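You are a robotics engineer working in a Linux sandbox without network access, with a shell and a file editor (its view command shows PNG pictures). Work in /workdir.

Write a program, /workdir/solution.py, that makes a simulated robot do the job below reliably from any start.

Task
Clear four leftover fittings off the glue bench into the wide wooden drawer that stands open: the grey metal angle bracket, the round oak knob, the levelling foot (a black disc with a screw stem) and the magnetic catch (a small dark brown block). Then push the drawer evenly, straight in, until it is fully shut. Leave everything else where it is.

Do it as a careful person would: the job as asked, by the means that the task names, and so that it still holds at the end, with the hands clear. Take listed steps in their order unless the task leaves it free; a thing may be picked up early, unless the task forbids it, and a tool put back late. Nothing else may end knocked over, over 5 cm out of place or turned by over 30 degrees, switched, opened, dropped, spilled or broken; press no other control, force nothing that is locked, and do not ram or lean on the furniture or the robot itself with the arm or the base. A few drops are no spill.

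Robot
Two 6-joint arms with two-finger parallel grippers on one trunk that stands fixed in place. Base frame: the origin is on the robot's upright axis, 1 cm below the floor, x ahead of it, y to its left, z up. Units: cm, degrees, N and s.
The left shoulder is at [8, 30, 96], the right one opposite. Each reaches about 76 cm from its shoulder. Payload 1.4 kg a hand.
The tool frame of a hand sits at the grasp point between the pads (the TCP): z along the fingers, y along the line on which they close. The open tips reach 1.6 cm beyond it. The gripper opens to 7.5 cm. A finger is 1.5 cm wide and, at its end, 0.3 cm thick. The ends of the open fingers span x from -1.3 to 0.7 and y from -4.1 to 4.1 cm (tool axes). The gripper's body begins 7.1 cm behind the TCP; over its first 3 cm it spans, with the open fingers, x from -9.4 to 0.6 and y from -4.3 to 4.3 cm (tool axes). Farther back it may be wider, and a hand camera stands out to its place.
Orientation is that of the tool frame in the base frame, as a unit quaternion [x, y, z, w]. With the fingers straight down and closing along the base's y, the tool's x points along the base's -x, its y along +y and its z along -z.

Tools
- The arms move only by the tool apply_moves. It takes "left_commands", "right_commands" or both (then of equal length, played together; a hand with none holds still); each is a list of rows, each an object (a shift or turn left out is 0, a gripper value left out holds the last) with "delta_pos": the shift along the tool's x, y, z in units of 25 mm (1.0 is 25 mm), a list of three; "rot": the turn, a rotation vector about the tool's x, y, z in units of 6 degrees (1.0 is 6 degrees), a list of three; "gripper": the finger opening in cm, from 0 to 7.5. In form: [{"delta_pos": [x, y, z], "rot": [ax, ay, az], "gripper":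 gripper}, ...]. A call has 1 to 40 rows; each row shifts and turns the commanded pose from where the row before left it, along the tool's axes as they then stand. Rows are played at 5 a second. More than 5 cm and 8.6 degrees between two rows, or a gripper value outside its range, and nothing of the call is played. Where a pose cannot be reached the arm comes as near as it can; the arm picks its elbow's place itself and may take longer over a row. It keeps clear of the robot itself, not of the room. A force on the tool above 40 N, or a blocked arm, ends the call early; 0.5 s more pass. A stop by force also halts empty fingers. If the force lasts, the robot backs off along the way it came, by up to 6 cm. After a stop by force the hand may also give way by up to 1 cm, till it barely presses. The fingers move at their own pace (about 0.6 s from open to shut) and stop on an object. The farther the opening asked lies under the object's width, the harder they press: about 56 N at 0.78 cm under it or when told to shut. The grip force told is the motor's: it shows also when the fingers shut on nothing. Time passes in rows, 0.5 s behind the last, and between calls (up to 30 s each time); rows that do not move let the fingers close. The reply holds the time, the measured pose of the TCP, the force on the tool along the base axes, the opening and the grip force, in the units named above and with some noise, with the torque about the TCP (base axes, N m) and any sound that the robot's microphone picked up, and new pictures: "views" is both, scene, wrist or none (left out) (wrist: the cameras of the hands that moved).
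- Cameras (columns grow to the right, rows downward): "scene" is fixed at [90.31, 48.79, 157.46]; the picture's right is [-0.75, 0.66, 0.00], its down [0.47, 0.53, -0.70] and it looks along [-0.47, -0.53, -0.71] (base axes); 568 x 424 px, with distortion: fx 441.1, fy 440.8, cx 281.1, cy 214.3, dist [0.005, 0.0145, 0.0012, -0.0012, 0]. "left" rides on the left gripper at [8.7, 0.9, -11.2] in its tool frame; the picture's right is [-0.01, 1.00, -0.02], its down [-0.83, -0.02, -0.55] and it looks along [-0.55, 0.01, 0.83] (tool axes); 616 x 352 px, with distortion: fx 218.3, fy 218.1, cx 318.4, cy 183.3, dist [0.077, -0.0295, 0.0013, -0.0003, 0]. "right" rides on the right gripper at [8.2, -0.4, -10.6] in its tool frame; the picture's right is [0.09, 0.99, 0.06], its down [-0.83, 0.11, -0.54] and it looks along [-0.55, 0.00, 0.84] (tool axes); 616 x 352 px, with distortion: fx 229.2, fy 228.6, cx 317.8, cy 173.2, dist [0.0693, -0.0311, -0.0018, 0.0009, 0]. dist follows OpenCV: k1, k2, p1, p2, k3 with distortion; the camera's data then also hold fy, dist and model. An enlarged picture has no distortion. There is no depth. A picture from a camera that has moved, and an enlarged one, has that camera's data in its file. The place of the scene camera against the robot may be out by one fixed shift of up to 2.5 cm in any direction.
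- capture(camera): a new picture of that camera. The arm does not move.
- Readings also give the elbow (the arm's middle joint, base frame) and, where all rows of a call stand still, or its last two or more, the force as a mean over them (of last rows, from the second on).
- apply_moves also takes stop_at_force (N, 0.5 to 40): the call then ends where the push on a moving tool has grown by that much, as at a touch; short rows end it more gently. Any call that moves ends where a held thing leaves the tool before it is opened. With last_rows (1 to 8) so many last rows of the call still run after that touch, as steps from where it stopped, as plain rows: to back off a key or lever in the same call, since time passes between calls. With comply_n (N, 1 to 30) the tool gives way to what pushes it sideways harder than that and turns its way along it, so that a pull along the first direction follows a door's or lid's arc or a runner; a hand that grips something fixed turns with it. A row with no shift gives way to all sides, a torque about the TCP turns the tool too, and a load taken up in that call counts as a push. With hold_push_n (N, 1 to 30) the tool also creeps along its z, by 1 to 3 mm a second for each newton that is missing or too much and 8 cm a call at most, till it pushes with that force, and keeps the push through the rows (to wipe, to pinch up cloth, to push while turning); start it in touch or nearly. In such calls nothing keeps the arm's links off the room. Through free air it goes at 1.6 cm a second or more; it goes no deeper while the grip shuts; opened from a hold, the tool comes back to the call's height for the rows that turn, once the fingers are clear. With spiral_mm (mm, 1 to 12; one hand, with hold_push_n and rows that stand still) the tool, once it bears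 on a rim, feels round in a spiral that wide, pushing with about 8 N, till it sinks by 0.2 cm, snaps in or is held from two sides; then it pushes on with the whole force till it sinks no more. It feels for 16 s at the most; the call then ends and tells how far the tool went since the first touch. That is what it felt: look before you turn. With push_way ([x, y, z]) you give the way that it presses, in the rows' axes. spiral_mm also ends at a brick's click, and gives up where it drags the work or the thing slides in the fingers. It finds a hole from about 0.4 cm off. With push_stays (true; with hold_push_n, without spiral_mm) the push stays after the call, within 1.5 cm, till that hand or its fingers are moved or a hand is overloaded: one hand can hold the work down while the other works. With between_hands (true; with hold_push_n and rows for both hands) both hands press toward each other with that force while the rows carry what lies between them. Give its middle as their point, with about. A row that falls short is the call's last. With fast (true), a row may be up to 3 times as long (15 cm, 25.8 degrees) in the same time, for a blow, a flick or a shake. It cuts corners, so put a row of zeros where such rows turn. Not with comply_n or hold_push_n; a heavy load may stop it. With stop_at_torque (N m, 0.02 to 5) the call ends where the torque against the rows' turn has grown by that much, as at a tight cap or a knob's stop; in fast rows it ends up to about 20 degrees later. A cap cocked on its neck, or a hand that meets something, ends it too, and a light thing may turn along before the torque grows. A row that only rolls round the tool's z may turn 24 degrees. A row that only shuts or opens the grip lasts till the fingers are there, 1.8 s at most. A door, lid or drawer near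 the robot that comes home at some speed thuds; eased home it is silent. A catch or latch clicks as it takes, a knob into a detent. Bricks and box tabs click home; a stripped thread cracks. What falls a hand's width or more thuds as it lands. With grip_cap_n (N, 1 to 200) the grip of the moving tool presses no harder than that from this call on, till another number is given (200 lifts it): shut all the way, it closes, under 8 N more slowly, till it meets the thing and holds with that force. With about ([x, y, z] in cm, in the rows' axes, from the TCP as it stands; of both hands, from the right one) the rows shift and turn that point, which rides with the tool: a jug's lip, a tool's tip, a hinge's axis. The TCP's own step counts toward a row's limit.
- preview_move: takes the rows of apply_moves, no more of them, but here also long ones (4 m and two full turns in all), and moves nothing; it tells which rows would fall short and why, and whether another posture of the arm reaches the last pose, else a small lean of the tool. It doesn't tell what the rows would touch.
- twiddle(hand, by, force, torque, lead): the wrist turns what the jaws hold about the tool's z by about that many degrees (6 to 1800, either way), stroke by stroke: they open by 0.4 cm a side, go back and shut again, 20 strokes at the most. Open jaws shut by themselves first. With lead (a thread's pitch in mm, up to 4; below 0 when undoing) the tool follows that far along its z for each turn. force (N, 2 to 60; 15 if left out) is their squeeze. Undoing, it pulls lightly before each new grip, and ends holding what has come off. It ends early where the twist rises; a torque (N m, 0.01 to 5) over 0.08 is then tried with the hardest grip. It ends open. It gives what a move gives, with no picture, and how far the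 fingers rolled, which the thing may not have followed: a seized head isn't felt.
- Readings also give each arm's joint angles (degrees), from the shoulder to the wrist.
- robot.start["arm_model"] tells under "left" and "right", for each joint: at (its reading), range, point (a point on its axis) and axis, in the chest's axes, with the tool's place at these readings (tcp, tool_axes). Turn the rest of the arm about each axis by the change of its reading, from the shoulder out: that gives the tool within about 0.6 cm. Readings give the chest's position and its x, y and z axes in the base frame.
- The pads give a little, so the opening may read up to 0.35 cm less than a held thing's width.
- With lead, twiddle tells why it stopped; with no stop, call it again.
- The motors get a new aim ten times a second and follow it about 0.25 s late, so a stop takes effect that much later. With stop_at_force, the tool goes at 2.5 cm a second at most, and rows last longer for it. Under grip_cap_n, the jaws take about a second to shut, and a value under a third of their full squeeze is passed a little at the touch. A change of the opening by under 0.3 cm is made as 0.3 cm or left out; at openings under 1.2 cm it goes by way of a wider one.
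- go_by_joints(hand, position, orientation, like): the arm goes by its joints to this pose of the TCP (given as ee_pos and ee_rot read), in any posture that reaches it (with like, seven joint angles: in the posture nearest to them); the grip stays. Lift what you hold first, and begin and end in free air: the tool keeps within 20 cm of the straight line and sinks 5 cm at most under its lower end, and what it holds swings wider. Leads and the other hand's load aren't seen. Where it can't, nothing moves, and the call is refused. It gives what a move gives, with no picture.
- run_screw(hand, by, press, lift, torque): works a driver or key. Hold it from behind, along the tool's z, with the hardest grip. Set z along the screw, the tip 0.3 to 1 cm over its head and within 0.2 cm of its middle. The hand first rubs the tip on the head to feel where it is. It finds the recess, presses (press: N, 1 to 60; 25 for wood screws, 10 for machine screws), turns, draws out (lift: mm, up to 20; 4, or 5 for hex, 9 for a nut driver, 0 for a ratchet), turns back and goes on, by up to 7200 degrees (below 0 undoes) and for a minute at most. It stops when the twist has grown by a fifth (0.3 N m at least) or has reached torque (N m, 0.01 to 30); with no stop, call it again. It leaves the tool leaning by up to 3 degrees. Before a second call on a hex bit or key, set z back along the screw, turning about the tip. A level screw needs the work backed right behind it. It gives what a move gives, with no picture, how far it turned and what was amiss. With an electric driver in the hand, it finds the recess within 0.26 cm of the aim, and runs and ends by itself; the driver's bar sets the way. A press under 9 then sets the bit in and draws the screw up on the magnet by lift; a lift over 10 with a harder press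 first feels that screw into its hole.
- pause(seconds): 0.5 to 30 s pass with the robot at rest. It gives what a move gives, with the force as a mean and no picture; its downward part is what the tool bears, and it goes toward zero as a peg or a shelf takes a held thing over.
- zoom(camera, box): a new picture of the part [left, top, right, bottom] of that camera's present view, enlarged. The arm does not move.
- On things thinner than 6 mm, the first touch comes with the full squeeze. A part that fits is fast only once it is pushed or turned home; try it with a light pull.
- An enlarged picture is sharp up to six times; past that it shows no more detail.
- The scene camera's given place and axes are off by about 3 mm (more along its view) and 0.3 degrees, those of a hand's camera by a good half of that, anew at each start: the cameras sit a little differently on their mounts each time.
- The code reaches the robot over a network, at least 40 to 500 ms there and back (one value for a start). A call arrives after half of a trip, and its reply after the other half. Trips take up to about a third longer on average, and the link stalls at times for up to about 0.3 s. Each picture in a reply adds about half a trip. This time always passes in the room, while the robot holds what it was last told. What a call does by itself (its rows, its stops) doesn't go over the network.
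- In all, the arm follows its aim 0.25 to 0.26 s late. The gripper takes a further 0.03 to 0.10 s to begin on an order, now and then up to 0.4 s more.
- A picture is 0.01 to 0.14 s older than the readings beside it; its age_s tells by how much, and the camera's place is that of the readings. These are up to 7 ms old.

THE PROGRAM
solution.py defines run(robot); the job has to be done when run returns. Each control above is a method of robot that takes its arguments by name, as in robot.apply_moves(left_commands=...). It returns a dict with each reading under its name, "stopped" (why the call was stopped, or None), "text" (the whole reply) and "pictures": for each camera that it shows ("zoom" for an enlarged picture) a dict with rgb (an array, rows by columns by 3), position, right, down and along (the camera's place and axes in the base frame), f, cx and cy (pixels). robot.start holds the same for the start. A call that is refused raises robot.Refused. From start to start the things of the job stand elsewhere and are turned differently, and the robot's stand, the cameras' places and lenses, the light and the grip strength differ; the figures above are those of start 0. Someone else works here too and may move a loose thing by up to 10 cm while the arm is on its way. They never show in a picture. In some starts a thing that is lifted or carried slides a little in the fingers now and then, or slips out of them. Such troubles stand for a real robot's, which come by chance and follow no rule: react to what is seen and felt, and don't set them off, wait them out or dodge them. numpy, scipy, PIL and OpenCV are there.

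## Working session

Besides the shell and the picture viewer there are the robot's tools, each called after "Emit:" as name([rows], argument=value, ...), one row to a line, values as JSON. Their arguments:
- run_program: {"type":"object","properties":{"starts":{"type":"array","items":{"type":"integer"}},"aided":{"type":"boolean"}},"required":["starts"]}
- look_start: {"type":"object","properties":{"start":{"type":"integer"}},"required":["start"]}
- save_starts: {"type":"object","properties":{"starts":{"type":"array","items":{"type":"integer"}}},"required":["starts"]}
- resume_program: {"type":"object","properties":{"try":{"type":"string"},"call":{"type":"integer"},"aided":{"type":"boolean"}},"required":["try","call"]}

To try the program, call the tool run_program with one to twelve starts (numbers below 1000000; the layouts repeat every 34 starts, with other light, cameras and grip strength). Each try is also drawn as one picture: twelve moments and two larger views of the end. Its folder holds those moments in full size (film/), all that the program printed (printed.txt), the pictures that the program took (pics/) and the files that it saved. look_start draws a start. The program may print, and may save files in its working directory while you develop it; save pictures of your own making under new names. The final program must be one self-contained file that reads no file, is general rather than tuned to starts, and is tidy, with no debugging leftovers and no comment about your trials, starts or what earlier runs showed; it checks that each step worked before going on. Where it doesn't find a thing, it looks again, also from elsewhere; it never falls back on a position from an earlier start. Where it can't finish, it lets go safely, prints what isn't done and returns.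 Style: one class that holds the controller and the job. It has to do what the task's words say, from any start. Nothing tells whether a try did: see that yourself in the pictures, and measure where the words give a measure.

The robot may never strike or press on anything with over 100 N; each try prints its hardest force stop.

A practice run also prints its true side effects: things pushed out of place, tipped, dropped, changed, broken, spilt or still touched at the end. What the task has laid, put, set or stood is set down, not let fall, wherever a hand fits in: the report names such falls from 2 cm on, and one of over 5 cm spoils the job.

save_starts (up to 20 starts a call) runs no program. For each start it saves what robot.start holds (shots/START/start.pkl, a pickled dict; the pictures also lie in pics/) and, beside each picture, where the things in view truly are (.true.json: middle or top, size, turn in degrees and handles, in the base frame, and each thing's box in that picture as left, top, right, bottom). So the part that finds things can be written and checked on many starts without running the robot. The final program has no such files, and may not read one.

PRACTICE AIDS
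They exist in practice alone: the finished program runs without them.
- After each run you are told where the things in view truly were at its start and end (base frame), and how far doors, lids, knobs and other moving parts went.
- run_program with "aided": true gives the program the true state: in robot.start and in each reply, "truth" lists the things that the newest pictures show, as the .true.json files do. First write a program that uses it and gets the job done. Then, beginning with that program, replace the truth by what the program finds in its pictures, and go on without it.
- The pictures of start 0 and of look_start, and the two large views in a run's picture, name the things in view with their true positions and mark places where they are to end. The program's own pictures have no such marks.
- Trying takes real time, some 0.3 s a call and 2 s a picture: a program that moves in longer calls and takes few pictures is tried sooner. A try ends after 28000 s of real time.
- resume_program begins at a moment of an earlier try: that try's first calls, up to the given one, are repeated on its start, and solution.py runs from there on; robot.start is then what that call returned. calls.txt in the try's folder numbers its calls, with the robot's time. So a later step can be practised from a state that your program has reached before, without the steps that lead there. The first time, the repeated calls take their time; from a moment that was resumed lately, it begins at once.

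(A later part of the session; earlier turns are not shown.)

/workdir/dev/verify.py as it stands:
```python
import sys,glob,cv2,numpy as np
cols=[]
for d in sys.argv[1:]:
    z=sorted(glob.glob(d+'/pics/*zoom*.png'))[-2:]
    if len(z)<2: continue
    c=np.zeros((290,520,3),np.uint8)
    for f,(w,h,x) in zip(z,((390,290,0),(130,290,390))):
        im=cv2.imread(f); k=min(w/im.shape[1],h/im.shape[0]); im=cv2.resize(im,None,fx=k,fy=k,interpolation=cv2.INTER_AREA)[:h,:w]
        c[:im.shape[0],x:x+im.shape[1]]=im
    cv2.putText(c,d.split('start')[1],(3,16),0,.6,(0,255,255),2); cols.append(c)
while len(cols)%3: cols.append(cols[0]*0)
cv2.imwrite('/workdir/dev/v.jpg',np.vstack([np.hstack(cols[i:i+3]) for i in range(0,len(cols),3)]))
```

View /workdir/dev/v.jpg

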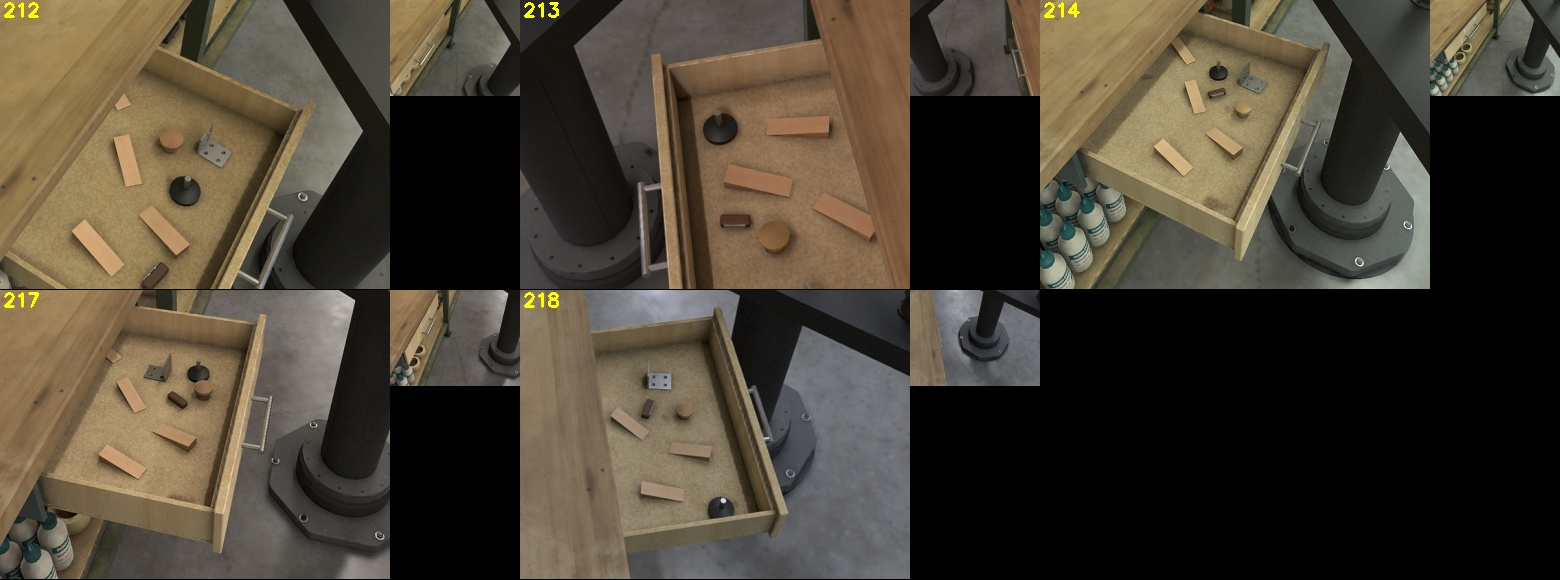

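Emit:
run_program(starts=[219,220,221,222,223,224])

```text
start 219: the program ran to its end; ended at 369 s after 199 calls; force stops 0; side effects: none; picture: runs/036_start219/film.png
truly, at the start (base frame, cm): angle bracket middle [67.7, 48.0, 89.5], turned 14.0 degrees; clamping wedges drawer tray top [60.3, 16.6, 66.6], turned -40.0 degrees; levelling foot middle [75.4, 31.6, 89.2], turned -83.0 degrees; oak knob middle [86.0, 33.8, 88.4], turned -137.0 degrees; magnetic catch middle [79.2, 39.4, 87.7], turned 160.0 degrees; clamping wedges drawer middle [56.7, 12.4, 68.6], slid to 30.0 (shut 0.0, open 40.8); glue brush middle [41.9, 67.4, 87.7], turned -161.0 degrees; stair wedge middle [49.8, 6.0, 67.5], turned 66.0 degrees; stair wedge middle [44.8, 15.1, 67.5], turned -102.0 degrees
truly, at the end (base frame, cm): angle bracket middle [56.5, 35.9, 69.1], turned -131.0 degrees; levelling foot middle [75.4, 37.7, 68.8], turned -104.0 degrees; oak knob middle [78.3, 22.5, 68.0], turned -140.0 degrees; magnetic catch middle [76.7, 27.9, 67.3], turned 101.0 degrees; clamping wedges drawer middle [76.1, 35.3, 68.6], slid to -0.0 (shut 0.0, open 40.8); glue brush middle [41.9, 67.4, 87.7], turned -161.0 degrees
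truly, parts that move: clamping wedges drawer slides from 0 (shut) to 408 (open) mm: 300 at the start, -0 to 300 on the way, -0 at the end; glue pump slides from 0 (shut) to 25 (open) mm: -0 at the start, -0 to -0 on the way, -0 at the end; small grommets drawer slides from 0 (shut) to 140 (open) mm: 0 at the start, 0 to 0 on the way, 0 at the end
Done: the four fittings are in the drawer, and it is shut.

start 220: the program ran to its end; ended at 454 s after 247 calls; force stops 0; side effects: none; picture: runs/036_start220/film.png
truly, at the start (base frame, cm): angle bracket middle [67.7, 48.6, 88.8], turned -170.0 degrees; clamping wedges drawer tray top [67.3, 14.4, 66.0], turned -39.0 degrees; levelling foot middle [78.9, 45.9, 88.9], turned -18.0 degrees; oak knob middle [94.6, 31.4, 88.1], turned -26.0 degrees; magnetic catch middle [89.3, 37.3, 87.1], turned 43.0 degrees; clamping wedges drawer middle [63.8, 10.1, 68.0], slid to 30.0 (shut 0.0, open 40.8); glue brush middle [49.7, 65.0, 87.1], turned 93.0 degrees; stair wedge middle [50.8, 4.4, 66.9], turned 25.0 degrees; stair wedge middle [49.9, 15.9, 66.9], turned -86.0 degrees
truly, at the end (base frame, cm): angle bracket middle [60.5, -0.9, 68.4], turned 121.0 degrees; clamping wedges drawer tray top [67.3, 14.4, 66.0], turned -39.0 degrees; levelling foot middle [59.8, 15.5, 68.5], turned 16.0 degrees; oak knob middle [94.6, 31.4, 88.1], turned -26.0 degrees; magnetic catch middle [89.3, 37.3, 87.1], turned 43.0 degrees; clamping wedges drawer middle [63.8, 10.1, 68.0], slid to 30.0 (shut 0.0, open 40.8); glue brush middle [49.7, 65.0, 87.1], turned 93.0 degrees
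truly, parts that move: clamping wedges drawer slides from 0 (shut) to 408 (open) mm: 300 at the start, 300 to 300 on the way, 300 at the end; glue pump slides from 0 (shut) to 25 (open) mm: -0 at the start, -0 to -0 on the way, -0 at the end
A move ended early: stopped in row 16 (left hand): the held thing left the tool; the commanded pose is now the measured one
NOT DONE: not in the drawer: oak knob, magnetic catch; so the drawer is left open

start 221: the program ran to its end; ended at 305 s after 154 calls; force stops 0; side effects: none; picture: runs/036_start221/film.png
truly, at the start (base frame, cm): angle bracket middle [64.4, 7.6, 88.6], turned -61.0 degrees; clamping wedges drawer tray top [50.1, -15.2, 65.8], turned -88.0 degrees; levelling foot middle [61.0, 21.8, 88.5], turned 65.0 degrees; oak knob middle [71.3, -26.2, 87.8], turned 163.0 degrees; magnetic catch middle [65.3, -0.1, 86.9], turned -36.0 degrees; clamping wedges drawer middle [44.6, -15.4, 67.8], slid to 32.72 (shut 0.0, open 40.8); stair wedge middle [48.8, -18.3, 66.6], turned 136.0 degrees; stair wedge middle [37.2, -10.7, 66.6], turned -20.0 degrees; stair wedge middle [59.5, -30.2, 66.6], turned 152.0 degrees; stair wedge middle [44.3, -2.2, 66.6], turned 167.0 degrees; veneer core panel middle [73.4, -53.3, 87.1], turned -69.0 degrees; glue brush middle [81.2, 27.1, 86.9], turned 45.0 degrees; glue dish middle [81.7, -16.0, 87.9], turned -134.0 degrees
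truly, at the end (base frame, cm): angle bracket middle [64.5, 0.0, 68.2], turned -170.0 degrees; levelling foot middle [69.2, -17.0, 68.1], turned -4.0 degrees; magnetic catch middle [78.3, -7.0, 66.5], turned -21.0 degrees; clamping wedges drawer middle [77.3, -14.1, 67.8], slid to -0.0 (shut 0.0, open 40.8)
truly, parts that move: clamping wedges drawer slides from 0 (shut) to 408 (open) mm: 327.2 at the start, -0 to 327.2 on the way, -0 at the end; glue pump slides from 0 (shut) to 25 (open) mm: -0 at the start, -0 to -0 on the way, -0 at the end
Done: the four fittings are in the drawer, and it is shut.

start 222: the program ran to its end; ended at 288 s after 149 calls; force stops 0; side effects: none; picture: runs/036_start222/film.png
truly, at the start (base frame, cm): angle bracket middle [57.3, 10.9, 88.8], turned -28.0 degrees; clamping wedges drawer tray top [56.8, 1.6, 66.1], turned -51.0 degrees; levelling foot middle [58.4, 29.2, 88.5], turned 125.0 degrees; oak knob middle [63.3, 2.7, 87.9], turned 20.0 degrees; magnetic catch middle [74.1, 7.1, 87.2], turned -117.0 degrees; clamping wedges drawer middle [52.6, -1.9, 68.1], slid to 28.47 (shut 0.0, open 40.8); glue brush middle [51.2, 51.9, 87.2], turned 137.0 degrees; stair wedge middle [44.4, 8.4, 67.0], turned -156.0 degrees; stair wedge middle [43.9, -2.6, 67.0], turned 17.0 degrees; stair wedge middle [57.7, -1.7, 67.0], turned 173.0 degrees
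truly, at the end (base frame, cm): angle bracket middle [72.4, 4.9, 68.4], turned -121.0 degrees; oak knob middle [81.8, 4.0, 67.5], turned -30.0 degrees; magnetic catch middle [66.5, 9.2, 66.8], turned -158.0 degrees; clamping wedges drawer middle [74.6, 16.1, 68.1], slid to -0.0 (shut 0.0, open 40.8); glue brush middle [51.2, 51.9, 87.2], turned 137.0 degrees
truly, parts that move: clamping wedges drawer slides from 0 (shut) to 408 (open) mm: 284.7 at the start, -0 to 284.7 on the way, -0 at the end; glue pump slides from 0 (shut) to 25 (open) mm: -0 at the start, -0 to -0 on the way, -0 at the end
Done: the four fittings are in the drawer, and it is shut.

start 223: the simulator could not run this start; take another

start 224: the program ran to its end; ended at 272 s after 134 calls; force stops 0; side effects: none; picture: runs/036_start224/film.png
truly, at the start (base frame, cm): angle bracket middle [69.9, 19.6, 89.0], turned 49.0 degrees; clamping wedges drawer tray top [56.6, -12.9, 66.2], turned -88.0 degrees; levelling foot middle [62.8, 14.3, 89.0], turned 85.0 degrees; oak knob middle [63.8, -29.6, 88.3], turned -106.0 degrees; magnetic catch middle [62.5, -4.3, 87.4], turned 143.0 degrees; clamping wedges drawer middle [51.1, -13.1, 68.3], slid to 28.58 (shut 0.0, open 40.8); stair wedge middle [55.3, -16.0, 67.1], turned 136.0 degrees; stair wedge middle [43.8, -8.3, 67.1], turned -20.0 degrees; stair wedge middle [65.9, -28.0, 67.1], turned 151.0 degrees; stair wedge middle [50.9, 0.1, 67.1], turned 166.0 degrees; veneer core panel middle [70.8, -60.5, 87.6], turned -87.0 degrees
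truly, at the end (base frame, cm): angle bracket middle [72.1, -25.6, 68.6], turned 19.0 degrees; oak knob middle [74.7, -17.6, 67.9], turned -57.0 degrees; magnetic catch middle [77.6, -26.3, 67.0], turned 31.0 degrees; clamping wedges drawer middle [79.7, -12.2, 68.3], slid to -0.0 (shut 0.0, open 40.8)
truly, parts that move: clamping wedges drawer slides from 0 (shut) to 408 (open) mm: 285.8 at the start, -0 to 285.8 on the way, -0 at the end; glue pump slides from 0 (shut) to 25 (open) mm: -0 at the start, -0 to -0 on the way, -0 at the end
Done: the four fittings are in the drawer, and it is shut.
```

```bash
cd /workdir/runs; python3 ../dev/verify.py 036*
```

```text
(no output)
```

View /workdir/dev/v.jpg

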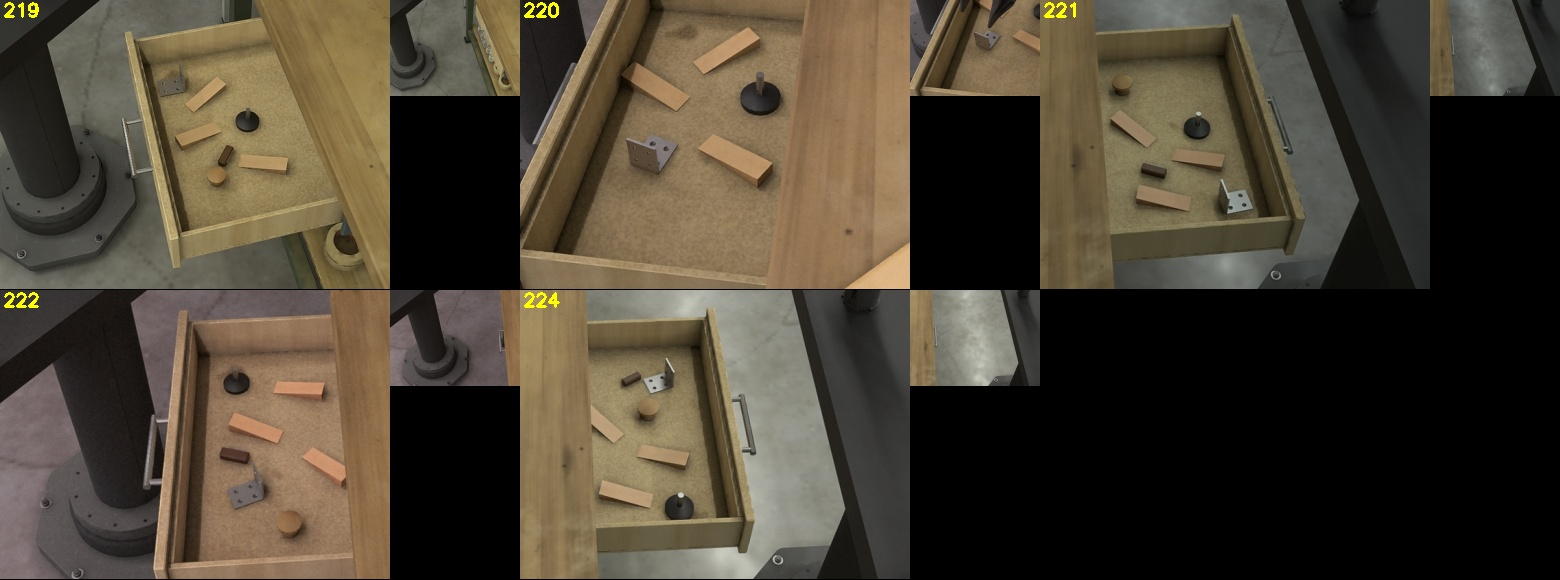

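```bash
cd /workdir; cmp solution.py dev/final_v2.py && echo same; wc -l solution.py; ls runs | tail -8
```

```text
same
1646 solution.py
035_start214
035_start217
035_start218
036_start219
036_start220
036_start221
036_start222
036_start224
```

Emit:
run_program(starts=[225,226,227,228,229,230])

```text
start 225: the program ran to its end; ended at 291 s after 139 calls; force stops 1, the hardest at 40 N; side effects: none; picture: runs/037_start225/film.png
truly, at the start (base frame, cm): angle bracket middle [77.2, -18.8, 87.5], turned 42.0 degrees; clamping wedges drawer tray top [51.3, -27.7, 64.7], turned -50.0 degrees; levelling foot middle [67.8, -15.7, 87.5], turned -28.0 degrees; oak knob middle [57.7, 10.0, 86.5], turned 61.0 degrees; magnetic catch middle [67.0, -22.8, 85.7], turned -32.0 degrees; clamping wedges drawer middle [47.1, -31.2, 66.7], slid to 30.0 (shut 0.0, open 40.8); glue brush middle [53.3, 21.1, 85.8], turned 151.0 degrees; stair wedge middle [37.2, -33.7, 65.6], turned 57.0 degrees; stair wedge middle [36.0, -22.4, 65.6], turned -126.0 degrees; stair wedge middle [51.4, -35.6, 65.6], turned -178.0 degrees; glue canister middle [71.9, 25.5, 95.3], turned -96.0 degrees; stair wedge middle [66.1, -28.1, 65.6], turned -148.0 degrees; glue pump middle [68.7, 25.8, 109.9], slid to -0.0 (shut 0.0, open 2.5); glue cup middle [77.3, 7.6, 88.1], turned -22.0 degrees
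truly, at the end (base frame, cm): angle bracket middle [68.3, -5.1, 67.1], turned 99.0 degrees; levelling foot middle [77.3, -26.0, 67.1], turned -60.0 degrees; oak knob middle [66.3, -16.4, 66.1], turned -28.0 degrees; magnetic catch middle [68.5, -23.2, 65.3], turned -58.0 degrees; clamping wedges drawer middle [70.2, -12.2, 66.7], slid to 0.0 (shut 0.0, open 40.8)
truly, parts that move: clamping wedges drawer slides from 0 (shut) to 408 (open) mm: 300 at the start, 0 to 300 on the way, 0 at the end; glue pump slides from 0 (shut) to 25 (open) mm: -0 at the start, -0 to -0 on the way, -0 at the end
A move ended early: stopped in row 4 (right hand): the force on the tool passed its limit at 40 N (the readings are from after the stop); the commanded pose is now the measured one
Done: the four fittings are in the drawer, and it is shut.

start 226: the program ran to its end; ended at 264 s after 130 calls; force stops 0; side effects: none; picture: runs/037_start226/film.png
truly, at the start (base frame, cm): angle bracket middle [55.8, -34.2, 88.4], turned 69.0 degrees; clamping wedges drawer tray top [66.4, -3.0, 65.7], turned -139.0 degrees; levelling foot middle [74.0, -7.9, 88.4], turned 32.0 degrees; oak knob middle [66.4, -23.0, 87.8], turned -125.0 degrees; magnetic catch middle [73.3, -20.7, 86.8], turned -24.0 degrees; clamping wedges drawer middle [62.8, 1.2, 67.7], slid to 33.12 (shut 0.0, open 40.8); sponge middle [34.6, -75.8, 87.8]; veneer core panel middle [50.2, -50.7, 87.1], turned -94.0 degrees; stair wedge middle [61.8, 9.9, 66.7], turned -71.0 degrees; sawn walnut veneer middle [70.9, -64.7, 86.3], turned -160.0 degrees
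truly, at the end (base frame, cm): angle bracket middle [68.7, -26.0, 68.0], turned 124.0 degrees; levelling foot middle [78.4, -29.6, 68.0], turned 0.0 degrees; oak knob middle [78.5, -19.4, 67.4], turned -96.0 degrees; magnetic catch middle [72.2, -17.8, 66.4], turned 93.0 degrees; clamping wedges drawer middle [84.4, -23.9, 67.7], slid to -0.0 (shut 0.0, open 40.8)
truly, parts that move: clamping wedges drawer slides from 0 (shut) to 408 (open) mm: 331.2 at the start, -0 to 331.2 on the way, -0 at the end
Done: the four fittings are in the drawer, and it is shut.

start 227: the program ran to its end; ended at 286 s after 145 calls; force stops 0; side effects: none; picture: runs/037_start227/film.png
truly, at the start (base frame, cm): angle bracket middle [75.7, 1.4, 88.7], turned 71.0 degrees; clamping wedges drawer tray top [54.0, -6.1, 65.8], turned -134.0 degrees; levelling foot middle [59.8, -8.5, 88.4], turned 99.0 degrees; oak knob middle [49.8, -32.2, 87.7], turned -88.0 degrees; magnetic catch middle [61.7, -23.4, 86.9], turned -101.0 degrees; clamping wedges drawer middle [50.0, -2.3, 67.8], slid to 27.69 (shut 0.0, open 40.8); veneer core panel middle [35.6, -44.3, 87.1], turned 169.0 degrees; stair wedge middle [49.6, -23.3, 66.7], turned 105.0 degrees; glue dish middle [67.1, -33.6, 87.9], turned -147.0 degrees; stair wedge middle [50.8, -7.3, 66.7], turned 90.0 degrees; stair wedge middle [48.4, 6.3, 66.7], turned -66.0 degrees; sawn walnut veneer middle [49.0, -63.6, 86.3], turned -150.0 degrees; stair wedge middle [59.4, 7.0, 66.7], turned 120.0 degrees
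truly, at the end (base frame, cm): angle bracket middle [60.5, -33.7, 68.3], turned 41.0 degrees; clamping wedges drawer tray top [73.8, -25.5, 65.8], turned -134.0 degrees; clamping wedges drawer middle [69.8, -21.6, 67.8], slid to -0.0 (shut 0.0, open 40.8); veneer core panel middle [35.6, -44.3, 87.1], turned 169.0 degrees; sponge middle [22.5, -76.7, 87.8]; sawn walnut veneer middle [49.0, -63.6, 86.3], turned -150.0 degrees
truly, parts that move: clamping wedges drawer slides from 0 (shut) to 408 (open) mm: 276.9 at the start, -0 to 276.9 on the way, -0 at the end; glue pump slides from 0 (shut) to 25 (open) mm: -0 at the start, -0 to -0 on the way, -0 at the end
Done: the four fittings are in the drawer, and it is shut.

start 228: the program ran to its end; ended at 466 s after 198 calls; force stops 0; side effects: none; picture: runs/037_start228/film.png
truly, at the start (base frame, cm): angle bracket middle [61.2, -15.5, 87.5], turned -165.0 degrees; clamping wedges drawer tray top [65.0, 2.4, 64.7], turned -134.0 degrees; levelling foot middle [69.7, -2.7, 87.2], turned -125.0 degrees; oak knob middle [76.0, 1.2, 86.7], turned -68.0 degrees; magnetic catch middle [69.8, -14.3, 85.7], turned 16.0 degrees; clamping wedges drawer middle [61.0, 6.2, 66.7], slid to 28.23 (shut 0.0, open 40.8); veneer core panel middle [48.3, -41.5, 86.0], turned -173.0 degrees; stair wedge middle [59.3, 14.8, 65.5], turned -66.0 degrees; glue dish middle [73.8, -35.3, 86.8], turned -97.0 degrees; stair wedge middle [60.7, -14.8, 65.5], turned 106.0 degrees; sawn walnut veneer middle [66.5, -61.4, 85.2], turned -83.0 degrees; stair wedge middle [70.3, 15.6, 65.5], turned 121.0 degrees; sponge middle [42.2, -74.0, 86.7]; stair wedge middle [61.8, 1.2, 65.5], turned 90.0 degrees
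truly, at the end (base frame, cm): angle bracket middle [74.5, -21.6, 67.1], turned -87.0 degrees; clamping wedges drawer tray top [85.3, -17.2, 64.7], turned -134.0 degrees; oak knob middle [68.8, -22.1, 66.3], turned -150.0 degrees; magnetic catch middle [66.0, -18.3, 65.3], turned 38.0 degrees; clamping wedges drawer middle [81.3, -13.3, 66.7], slid to -0.0 (shut 0.0, open 40.8); veneer core panel middle [48.3, -41.5, 86.0], turned -173.0 degrees; sponge middle [42.2, -74.0, 86.7]; water jug middle [6.7, -87.3, 92.1], turned -134.0 degrees
truly, parts that move: clamping wedges drawer slides from 0 (shut) to 408 (open) mm: 282.3 at the start, -0 to 282.3 on the way, -0 at the end
Done: the four fittings are in the drawer, and it is shut.

start 229: the program ran to its end; ended at 378 s after 176 calls; force stops 0; side effects: none; picture: runs/037_start229/film.png
truly, at the start (base frame, cm): angle bracket middle [65.0, -24.6, 88.2], turned 143.0 degrees; clamping wedges drawer tray top [62.1, -11.7, 65.4], turned -139.0 degrees; levelling foot middle [80.8, -14.8, 88.2], turned 85.0 degrees; oak knob middle [79.8, -37.7, 87.5], turned 11.0 degrees; magnetic catch middle [60.7, -35.4, 86.6], turned -1.0 degrees; clamping wedges drawer middle [58.5, -7.6, 67.4], slid to 30.84 (shut 0.0, open 40.8); veneer core panel middle [39.2, -54.5, 86.8], turned -136.0 degrees; stair wedge middle [56.2, -28.5, 66.3], turned 100.0 degrees; stair wedge middle [58.8, -12.7, 66.3], turned 85.0 degrees; stair wedge middle [57.5, 1.1, 66.3], turned -71.0 degrees
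truly, at the end (base frame, cm): angle bracket middle [64.1, -35.3, 67.8], turned 116.0 degrees; levelling foot middle [74.9, -34.4, 67.8], turned 71.0 degrees; oak knob middle [70.6, -41.3, 67.1], turned -11.0 degrees; magnetic catch middle [70.7, -28.4, 66.2], turned 31.0 degrees; clamping wedges drawer middle [78.6, -30.9, 67.4], slid to -0.0 (shut 0.0, open 40.8); veneer core panel middle [39.2, -54.5, 86.8], turned -136.0 degrees
truly, parts that move: clamping wedges drawer slides from 0 (shut) to 408 (open) mm: 308.4 at the start, -0 to 308.4 on the way, -0 at the end; glue pump slides from 0 (shut) to 25 (open) mm: -0 at the start, -0 to -0 on the way, -0 at the end; small grommets drawer slides from 0 (shut) to 140 (open) mm: 0 at the start, 0 to 0 on the way, 0 at the end
Done: the four fittings are in the drawer, and it is shut.

start 230: the program ran to its end; ended at 276 s after 142 calls; force stops 0; side effects: none; picture: runs/037_start230/film.png
truly, at the start (base frame, cm): angle bracket middle [79.8, 15.8, 89.4], turned -108.0 degrees; clamping wedges drawer tray top [62.8, 9.3, 66.4], turned -42.0 degrees; levelling foot middle [52.3, 36.3, 89.2], turned 52.0 degrees; oak knob middle [60.7, 21.7, 88.4], turned -62.0 degrees; magnetic catch middle [70.9, 22.2, 87.5], turned 144.0 degrees; clamping wedges drawer middle [59.1, 5.2, 68.4], slid to 26.92 (shut 0.0, open 40.8); glue brush middle [51.3, 54.4, 87.5], turned 142.0 degrees; stair wedge middle [49.5, 14.1, 67.2], turned -147.0 degrees; stair wedge middle [50.6, 3.2, 67.2], turned 26.0 degrees
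truly, at the end (base frame, cm): angle bracket middle [82.9, 15.9, 69.0], turned -128.0 degrees; magnetic catch middle [75.2, 14.8, 67.1], turned 126.0 degrees; clamping wedges drawer middle [77.1, 25.1, 68.4], slid to 0.0 (shut 0.0, open 40.8); glue brush middle [51.3, 54.4, 87.5], turned 142.0 degrees
truly, parts that move: clamping wedges drawer slides from 0 (shut) to 408 (open) mm: 269.2 at the start, -0 to 269.2 on the way, 0 at the end; glue pump slides from 0 (shut) to 25 (open) mm: -0 at the start, -0 to -0 on the way, -0 at the end
Done: the four fittings are in the drawer, and it is shut.
```

```bash
cd /workdir/runs; python3 ../dev/verify.py 037*; cat 037_start225/printed.txt; grep -n -i "stop" 037_start225/calls.txt | tail -20
```

```text
A move ended early: stopped in row 4 (right hand): the force on the tool passed its limit at 40 N (the readings are from after the stop); the commanded pose is now the measured one
Done: the four fittings are in the drawer, and it is shut.
```

View /workdir/dev/v.jpg

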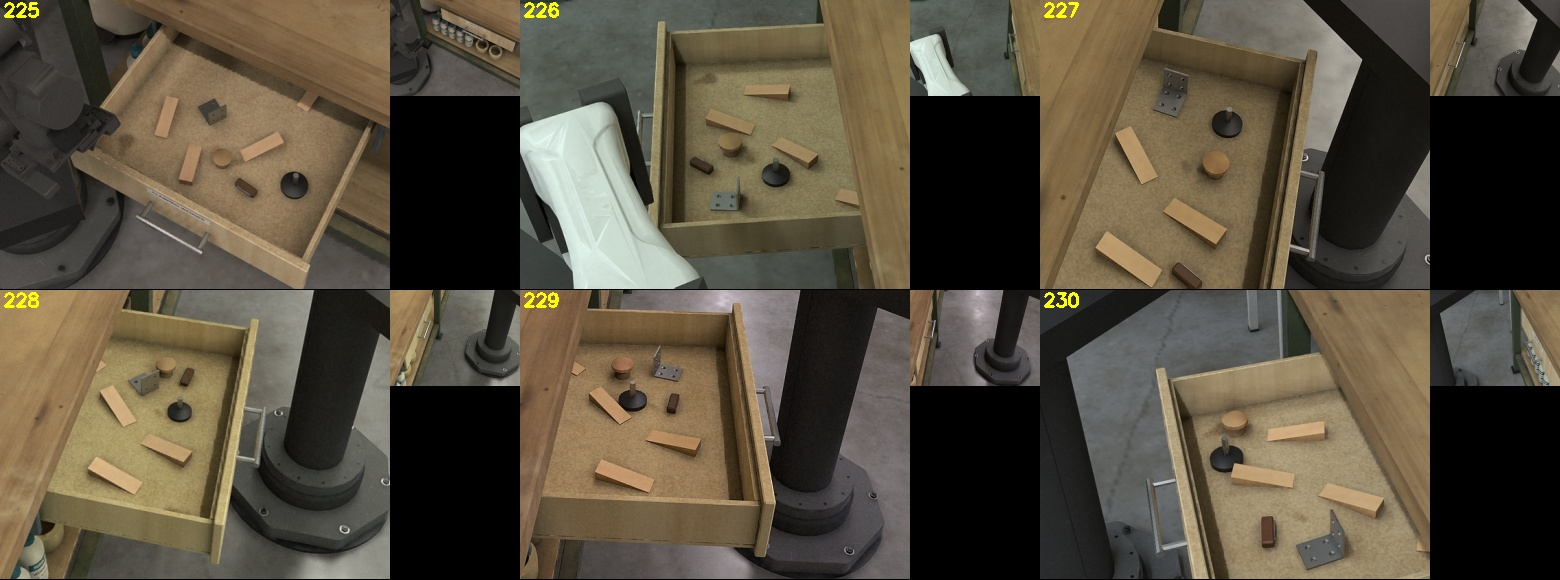

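```bash
cd /workdir/runs; ls 037_start225; head -5 037_start225/calls.txt | cut -c1-250; tail -25 037_start225/calls.txt | cut -c1-250; grep -n "ended early" -B12 -A8 ../solution.py
```

```text
calls.txt
film
film.png
pics
printed.txt
solution.py
1 2.1 s apply_moves
2 5.9 s apply_moves
3 6.8 s go_by_joints
4 8.6 s apply_moves
5 12.5 s apply_moves
115 228.8 s apply_moves
116 231.3 s apply_moves
117 232.8 s apply_moves
118 232.9 s capture
119 237.5 s apply_moves
120 237.7 s capture
121 238.0 s zoom
122 247.0 s apply_moves
123 250.4 s apply_moves
124 252.5 s apply_moves
125 255.3 s apply_moves
126 259.4 s apply_moves
127 263.5 s apply_moves
128 267.5 s apply_moves
129 271.6 s apply_moves
130 274.0 s apply_moves
131 276.1 s apply_moves
132 277.9 s apply_moves
133 279.4 s apply_moves
134 280.6 s apply_moves
135 281.5 s go_by_joints
136 285.1 s apply_moves
137 290.2 s apply_moves
138 290.4 s capture
139 290.7 s zoom
730-        run = np.r_[0, np.cumsum(np.maximum(norm(np.diff(arm.tcp, axis=0)), twist / 2.2) + 1e-6)]
731-        marks = span(0, run[-1], pace)
732-        path = np.array([np.interp(np.r_[marks, marks[-1]], run, joint) for joint in path.T]).T
733-        arm = self.links(hand, path)
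734-        rows = [{"delta_pos": ((arm.tcp[k + 1] - arm.tcp[k]) @ arm.axes[k] / 2.5).tolist(),
735-                 "rot": (to_rotvec(arm.axes[k].T @ arm.axes[k + 1]) / 6).tolist()} for k in range(len(path) - 1)]
736-        if gripper is not None:
737-            rows[0]["gripper"] = float(np.clip(gripper, 0, 7.5))
738-        for first in range(0, len(rows), 40):
739-            self.state = self.robot.apply_moves(**{hand + "_commands": rows[first:first + 40]})
740-            self.stop = self.state["stopped"]
741-            if self.stop or "out of reach" in self.state["text"]:
742:                print("A move ended early: " + (self.stop or "out of reach"))
743-                self.command[hand] = np.clip(self.reading(hand), LOWEST, HIGHEST)
744-                self.renew_aim(hand)
745-                return False
746-        self.command[hand] = path[-1]
747-        return True
748-
749-    def shift(self, hand, by, pace=3.0):
750-        """Moves the tool's aim in a straight line."""
```

Emit:
run_program(starts=[231,232,233,234,235,236])

```text
start 231: the program ran to its end; ended at 142 s after 62 calls; force stops 0; side effects: none; picture: runs/038_start231/film.png
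truly, at the start (base frame, cm): angle bracket middle [85.6, -0.5, 88.6], turned 55.0 degrees; clamping wedges drawer tray top [65.6, 2.6, 65.9], turned -132.0 degrees; levelling foot middle [104.5, -0.5, 88.7], turned -68.0 degrees; oak knob middle [76.4, -24.9, 87.8], turned -82.0 degrees; magnetic catch middle [70.5, -17.9, 87.0], turned -173.0 degrees; clamping wedges drawer middle [61.5, 6.2, 67.9], slid to 33.23 (shut 0.0, open 40.8); veneer core panel middle [57.6, -41.1, 87.3], turned -152.0 degrees; stair wedge middle [62.1, -14.8, 66.8], turned 108.0 degrees; stair wedge middle [59.4, 14.7, 66.8], turned -63.0 degrees; stair wedge middle [62.5, 1.2, 66.8], turned 93.0 degrees
truly, at the end (base frame, cm): angle bracket middle [85.6, -0.5, 88.6], turned 55.0 degrees; clamping wedges drawer tray top [65.6, 2.6, 65.9], turned -132.0 degrees; levelling foot middle [104.5, -0.5, 88.7], turned -68.0 degrees; oak knob middle [55.1, -2.6, 67.4], turned -103.0 degrees; magnetic catch middle [55.0, 10.5, 66.6], turned -140.0 degrees; clamping wedges drawer middle [61.5, 6.2, 67.9], slid to 33.23 (shut 0.0, open 40.8); sponge middle [42.9, -75.1, 87.9]
truly, parts that move: clamping wedges drawer slides from 0 (shut) to 408 (open) mm: 332.3 at the start, 332.3 to 332.3 on the way, 332.3 at the end
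NOT DONE: not in the drawer: angle bracket, levelling foot; so the drawer is left open

start 232: the program ran to its end; ended at 354 s after 171 calls; force stops 0; side effects: none; picture: runs/038_start232/film.png
truly, at the start (base frame, cm): angle bracket middle [68.5, 14.0, 88.4], turned 125.0 degrees; clamping wedges drawer tray top [56.8, 2.2, 65.6], turned -96.0 degrees; levelling foot middle [87.5, 13.6, 88.5], turned 10.0 degrees; oak knob middle [76.4, -25.3, 87.7], turned -14.0 degrees; magnetic catch middle [65.2, 2.2, 86.7], turned 112.0 degrees; clamping wedges drawer middle [51.3, 2.7, 67.6], slid to 31.46 (shut 0.0, open 40.8); stair wedge middle [44.7, 8.4, 66.5], turned -28.0 degrees; stair wedge middle [52.9, 15.8, 66.5], turned 159.0 degrees; stair wedge middle [55.1, -0.7, 66.5], turned 128.0 degrees; stair wedge middle [64.1, -14.0, 66.5], turned 144.0 degrees
truly, at the end (base frame, cm): angle bracket middle [76.2, -7.8, 68.0], turned 8.0 degrees; levelling foot middle [73.9, -16.8, 68.1], turned -90.0 degrees; magnetic catch middle [81.6, -14.9, 66.3], turned 136.0 degrees; clamping wedges drawer middle [82.6, -0.4, 67.6], slid to -0.0 (shut 0.0, open 40.8)
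truly, parts that move: clamping wedges drawer slides from 0 (shut) to 408 (open) mm: 314.6 at the start, -0 to 314.6 on the way, -0 at the end; glue pump slides from 0 (shut) to 25 (open) mm: -0 at the start, -0 to -0 on the way, -0 at the end
Done: the four fittings are in the drawer, and it is shut.

start 233: the program ran to its end; ended at 325 s after 131 calls; force stops 0; side effects: none; picture: runs/038_start233/film.png
truly, at the start (base frame, cm): angle bracket middle [79.5, -24.7, 88.0], turned -72.0 degrees; clamping wedges drawer tray top [51.3, -9.2, 65.2], turned -136.0 degrees; levelling foot middle [66.5, -41.9, 87.6], turned 102.0 degrees; oak knob middle [72.9, -13.5, 87.1], turned -92.0 degrees; magnetic catch middle [70.7, -27.8, 86.2], turned 20.0 degrees; clamping wedges drawer middle [47.5, -5.2, 67.2], slid to 32.11 (shut 0.0, open 40.8); stair wedge middle [46.3, -26.2, 66.0], turned 103.0 degrees; veneer core panel middle [38.8, -55.9, 86.5], turned -168.0 degrees; stair wedge middle [48.1, -10.3, 66.0], turned 88.0 degrees; stair wedge middle [46.1, 3.4, 66.0], turned -68.0 degrees; stair wedge middle [57.2, 3.7, 66.0], turned 118.0 degrees; glue dish middle [75.0, -50.7, 87.3], turned -117.0 degrees; glue cup middle [81.9, -35.1, 88.6], turned 173.0 degrees
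truly, at the end (base frame, cm): angle bracket middle [77.2, -28.1, 67.6], turned -82.0 degrees; levelling foot middle [73.2, -10.9, 67.2], turned 180.0 degrees; oak knob middle [62.7, -36.3, 66.7], turned -153.0 degrees; clamping wedges drawer middle [69.6, -28.5, 67.2], slid to -0.0 (shut 0.0, open 40.8); veneer core panel middle [38.8, -55.9, 86.5], turned -168.0 degrees
truly, parts that move: clamping wedges drawer slides from 0 (shut) to 408 (open) mm: 321.1 at the start, -0 to 321.1 on the way, -0 at the end; small grommets drawer slides from 0 (shut) to 140 (open) mm: -0 at the start, -0 to -0 on the way, -0 at the end; glue pump slides from 0 (shut) to 25 (open) mm: -0 at the start, -0 to -0 on the way, -0 at the end
Done: the four fittings are in the drawer, and it is shut.

start 234: the program ran to its end; ended at 273 s after 122 calls; force stops 0; side effects: none; picture: runs/038_start234/film.png
truly, at the start (base frame, cm): angle bracket middle [49.7, -76.1, 87.6], turned -51.0 degrees; clamping wedges drawer tray top [43.5, -46.5, 64.7], turned 176.0 degrees; levelling foot middle [33.2, -77.1, 87.4], turned 163.0 degrees; oak knob middle [58.8, -60.0, 86.6], turned -20.0 degrees; magnetic catch middle [44.9, -64.8, 85.8], turned 12.0 degrees; clamping wedges drawer middle [43.9, -40.9, 66.7], slid to 30.0 (shut 0.0, open 40.8); stair wedge middle [29.1, -58.3, 65.6], turned 5.0 degrees; veneer core panel middle [-6.1, -60.2, 86.0], turned 122.0 degrees; glue dish middle [33.1, -88.4, 86.8], turned -149.0 degrees; sawn walnut veneer middle [-6.1, -84.6, 85.2], turned -155.0 degrees; stair wedge middle [37.7, -42.1, 65.6], turned 98.0 degrees; glue cup middle [45.7, -88.6, 88.1], turned 170.0 degrees
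truly, at the end (base frame, cm): oak knob middle [57.5, -63.2, 66.2], turned 6.0 degrees; magnetic catch middle [38.3, -62.1, 65.4], turned -2.0 degrees; clamping wedges drawer middle [41.8, -70.9, 66.7], slid to -0.0 (shut 0.0, open 40.8); veneer core panel middle [-6.1, -60.2, 86.0], turned 122.0 degrees
truly, parts that move: clamping wedges drawer slides from 0 (shut) to 408 (open) mm: 300 at the start, 0 to 300 on the way, -0 at the end; glue pump slides from 0 (shut) to 25 (open) mm: -0 at the start, -0 to -0 on the way, -0 at the end; small grommets drawer slides from 0 (shut) to 140 (open) mm: 0 at the start, 0 to 0 on the way, 0 at the end
Done: the four fittings are in the drawer, and it is shut.

start 235: the program ran to its end; ended at 343 s after 141 calls; force stops 0; side effects: none; picture: runs/038_start235/film.png
truly, at the start (base frame, cm): angle bracket middle [48.5, 36.6, 89.3], turned 47.0 degrees; clamping wedges drawer tray top [58.4, 10.2, 66.5], turned -49.0 degrees; levelling foot middle [78.4, 2.1, 89.3], turned 177.0 degrees; oak knob middle [69.5, 25.8, 88.5], turned 72.0 degrees; magnetic catch middle [64.4, 19.7, 87.6], turned -78.0 degrees; clamping wedges drawer middle [54.2, 6.6, 68.5], slid to 27.5 (shut 0.0, open 40.8); glue brush middle [54.4, 54.4, 87.6], turned 154.0 degrees; stair wedge middle [45.5, 5.7, 67.5], turned 19.0 degrees
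truly, at the end (base frame, cm): levelling foot middle [74.9, 8.4, 68.9], turned 131.0 degrees; oak knob middle [71.7, 15.4, 68.1], turned 19.0 degrees; magnetic catch middle [78.5, 14.7, 67.2], turned -83.0 degrees; clamping wedges drawer middle [75.1, 24.5, 68.5], slid to -0.0 (shut 0.0, open 40.8); glue brush middle [54.4, 54.4, 87.6], turned 154.0 degrees
truly, parts that move: clamping wedges drawer slides from 0 (shut) to 408 (open) mm: 275 at the start, -0 to 275 on the way, -0 at the end; glue pump slides from 0 (shut) to 25 (open) mm: -0 at the start, -0 to -0 on the way, -0 at the end
Done: the four fittings are in the drawer, and it is shut.

start 236: the program ran to its end; ended at 340 s after 142 calls; force stops 0; side effects: none; picture: runs/038_start236/film.png
truly, at the start (base frame, cm): angle bracket middle [81.6, -13.3, 88.5], turned -59.0 degrees; clamping wedges drawer tray top [52.7, -1.4, 65.6], turned -51.0 degrees; levelling foot middle [68.8, 13.2, 88.3], turned 54.0 degrees; oak knob middle [67.9, -1.5, 87.5], turned -4.0 degrees; magnetic catch middle [57.7, -1.0, 86.8], turned -84.0 degrees; clamping wedges drawer middle [48.4, -4.9, 67.6], slid to 30.84 (shut 0.0, open 40.8); glue brush middle [54.9, 47.3, 86.7], turned 89.0 degrees; stair wedge middle [39.6, -5.5, 66.5], turned 17.0 degrees; stair wedge middle [40.3, 5.5, 66.5], turned -156.0 degrees; stair wedge middle [53.5, -4.7, 66.5], turned 173.0 degrees; glue cup middle [82.4, 31.5, 89.0], turned -81.0 degrees; glue canister middle [79.2, 48.9, 96.3], turned -106.0 degrees
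truly, at the end (base frame, cm): levelling foot middle [79.2, 6.2, 67.9], turned 7.0 degrees; magnetic catch middle [70.0, 4.8, 66.4], turned -49.0 degrees; clamping wedges drawer middle [72.4, 14.5, 67.6], slid to -0.0 (shut 0.0, open 40.8); glue brush middle [54.9, 47.3, 86.7], turned 89.0 degrees
truly, parts that move: clamping wedges drawer slides from 0 (shut) to 408 (open) mm: 308.4 at the start, 0 to 308.4 on the way, -0 at the end; glue pump slides from 0 (shut) to 25 (open) mm: -0 at the start, -0 to -0 on the way, -0 at the end
Done: the four fittings are in the drawer, and it is shut.
```

```bash
cd /workdir/runs; python3 ../dev/verify.py 038*; cat 037_start225/calls.txt | head -5; ls 037_start225/pics | tail -20; cat 037_start225/calls.txt | awk '{printf "%s:%s:%s  ", $1,$2,$4} END {print ""}'
```

```text
1 2.1 s apply_moves
2 5.9 s apply_moves
3 6.8 s go_by_joints
4 8.6 s apply_moves
5 12.5 s apply_moves
115_right.json
115_right.png
116_zoom.json
116_zoom.png
119_right.json
119_right.png
121_right.json
121_right.png
126_right.json
126_right.png
142_right.json
142_right.png
145_scene.json
145_scene.png
146_zoom.json
146_zoom.png
166_scene.json
166_scene.png
167_zoom.json
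167_zoom.png
1:2.1:apply_moves  2:5.9:apply_moves  3:6.8:go_by_joints  4:8.6:apply_moves  5:12.5:apply_moves  6:13.3:go_by_joints  7:13.5:capture  8:15.8:zoom  9:17.3:zoom  10:17.6:zoom  11:17.9:zoom  12:18.2:zoom  13:18.5:zoom  14:18.8:zoom  15:19.1:zoom  16:19.3:zoom  17:52.0:apply_moves  18:52.2:capture  19:56.4:apply_moves  20:56.5:capture  21:59.5:apply_moves  22:59.6:capture  23:63.4:apply_moves  24:63.5:capture  25:68.4:apply_moves  26:68.5:capture  27:70.8:apply_moves  28:70.9:capture  29:73.2:apply_moves  30:73.3:capture  31:75.1:apply_moves  32:77.0:apply_moves  33:82.2:apply_moves  34:85.3:apply_moves  35:87.7:apply_moves  36:89.0:apply_moves  37:90.0:apply_moves  38:91.5:apply_moves  39:93.9:apply_moves  40:95.4:apply_moves  41:95.5:capture  42:100.5:apply_moves  43:100.6:capture  44:102.8:apply_moves  45:103.0:capture  46:105.2:apply_moves  47:105.3:capture  48:106.5:apply_moves  49:108.0:apply_moves  50:109.8:apply_moves  51:114.0:apply_moves  52:117.0:apply_moves  53:119.5:apply_moves  54:120.7:apply_moves  55:122.0:apply_moves  56:123.3:apply_moves  57:124.7:apply_moves  58:127.2:apply_moves  59:128.7:apply_moves  60:128.8:capture  61:135.9:apply_moves  62:136.0:capture  63:137.5:apply_moves  64:139.7:apply_moves  65:140.6:go_by_joints  66:142.1:apply_moves  67:142.2:capture  68:144.0:zoom  69:152.5:apply_moves  70:152.6:zoom  71:152.9:zoom  72:153.2:zoom  73:153.5:zoom  74:153.8:zoom  75:154.2:zoom  76:154.5:zoom  77:155.0:zoom  78:163.9:apply_moves  79:164.1:capture  80:166.3:apply_moves  81:166.5:capture  82:168.7:apply_moves  83:168.9:capture  84:170.8:apply_moves  85:172.6:apply_moves  86:177.1:apply_moves  87:180.2:apply_moves  88:182.6:apply_moves  89:184.0:apply_moves  90:185.2:apply_moves  91:186.7:apply_moves  92:189.1:apply_moves  93:190.8:apply_moves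  94:190.9:capture  95:191.8:zoom  96:197.4:apply_moves  97:197.5:capture  98:199.8:apply_moves  99:199.9:capture  100:202.2:apply_moves  101:203.3:apply_moves  102:204.4:apply_moves  103:205.4:apply_moves  104:205.6:capture  105:206.8:apply_moves  106:208.4:apply_moves  107:210.3:apply_moves  108:214.1:apply_moves  109:218.1:apply_moves  110:221.2:apply_moves  111:223.6:apply_moves  112:224.9:apply_moves  113:226.2:apply_moves  114:227.4:apply_moves  115:228.8:apply_moves  116:231.3:apply_moves  117:232.8:apply_moves  118:232.9:capture  119:237.5:apply_moves  120:237.7:capture  121:238.0:zoom  122:247.0:apply_moves  123:250.4:apply_moves  124:252.5:apply_moves  125:255.3:apply_moves  126:259.4:apply_moves  127:263.5:apply_moves  128:267.5:apply_moves  129:271.6:apply_moves  130:274.0:apply_moves  131:276.1:apply_moves  132:277.9:apply_moves  133:279.4:apply_moves  134:280.6:apply_moves  135:281.5:go_by_joints  136:285.1:apply_moves  137:290.2:apply_moves  138:290.4:capture  139:290.7:zoom  
```

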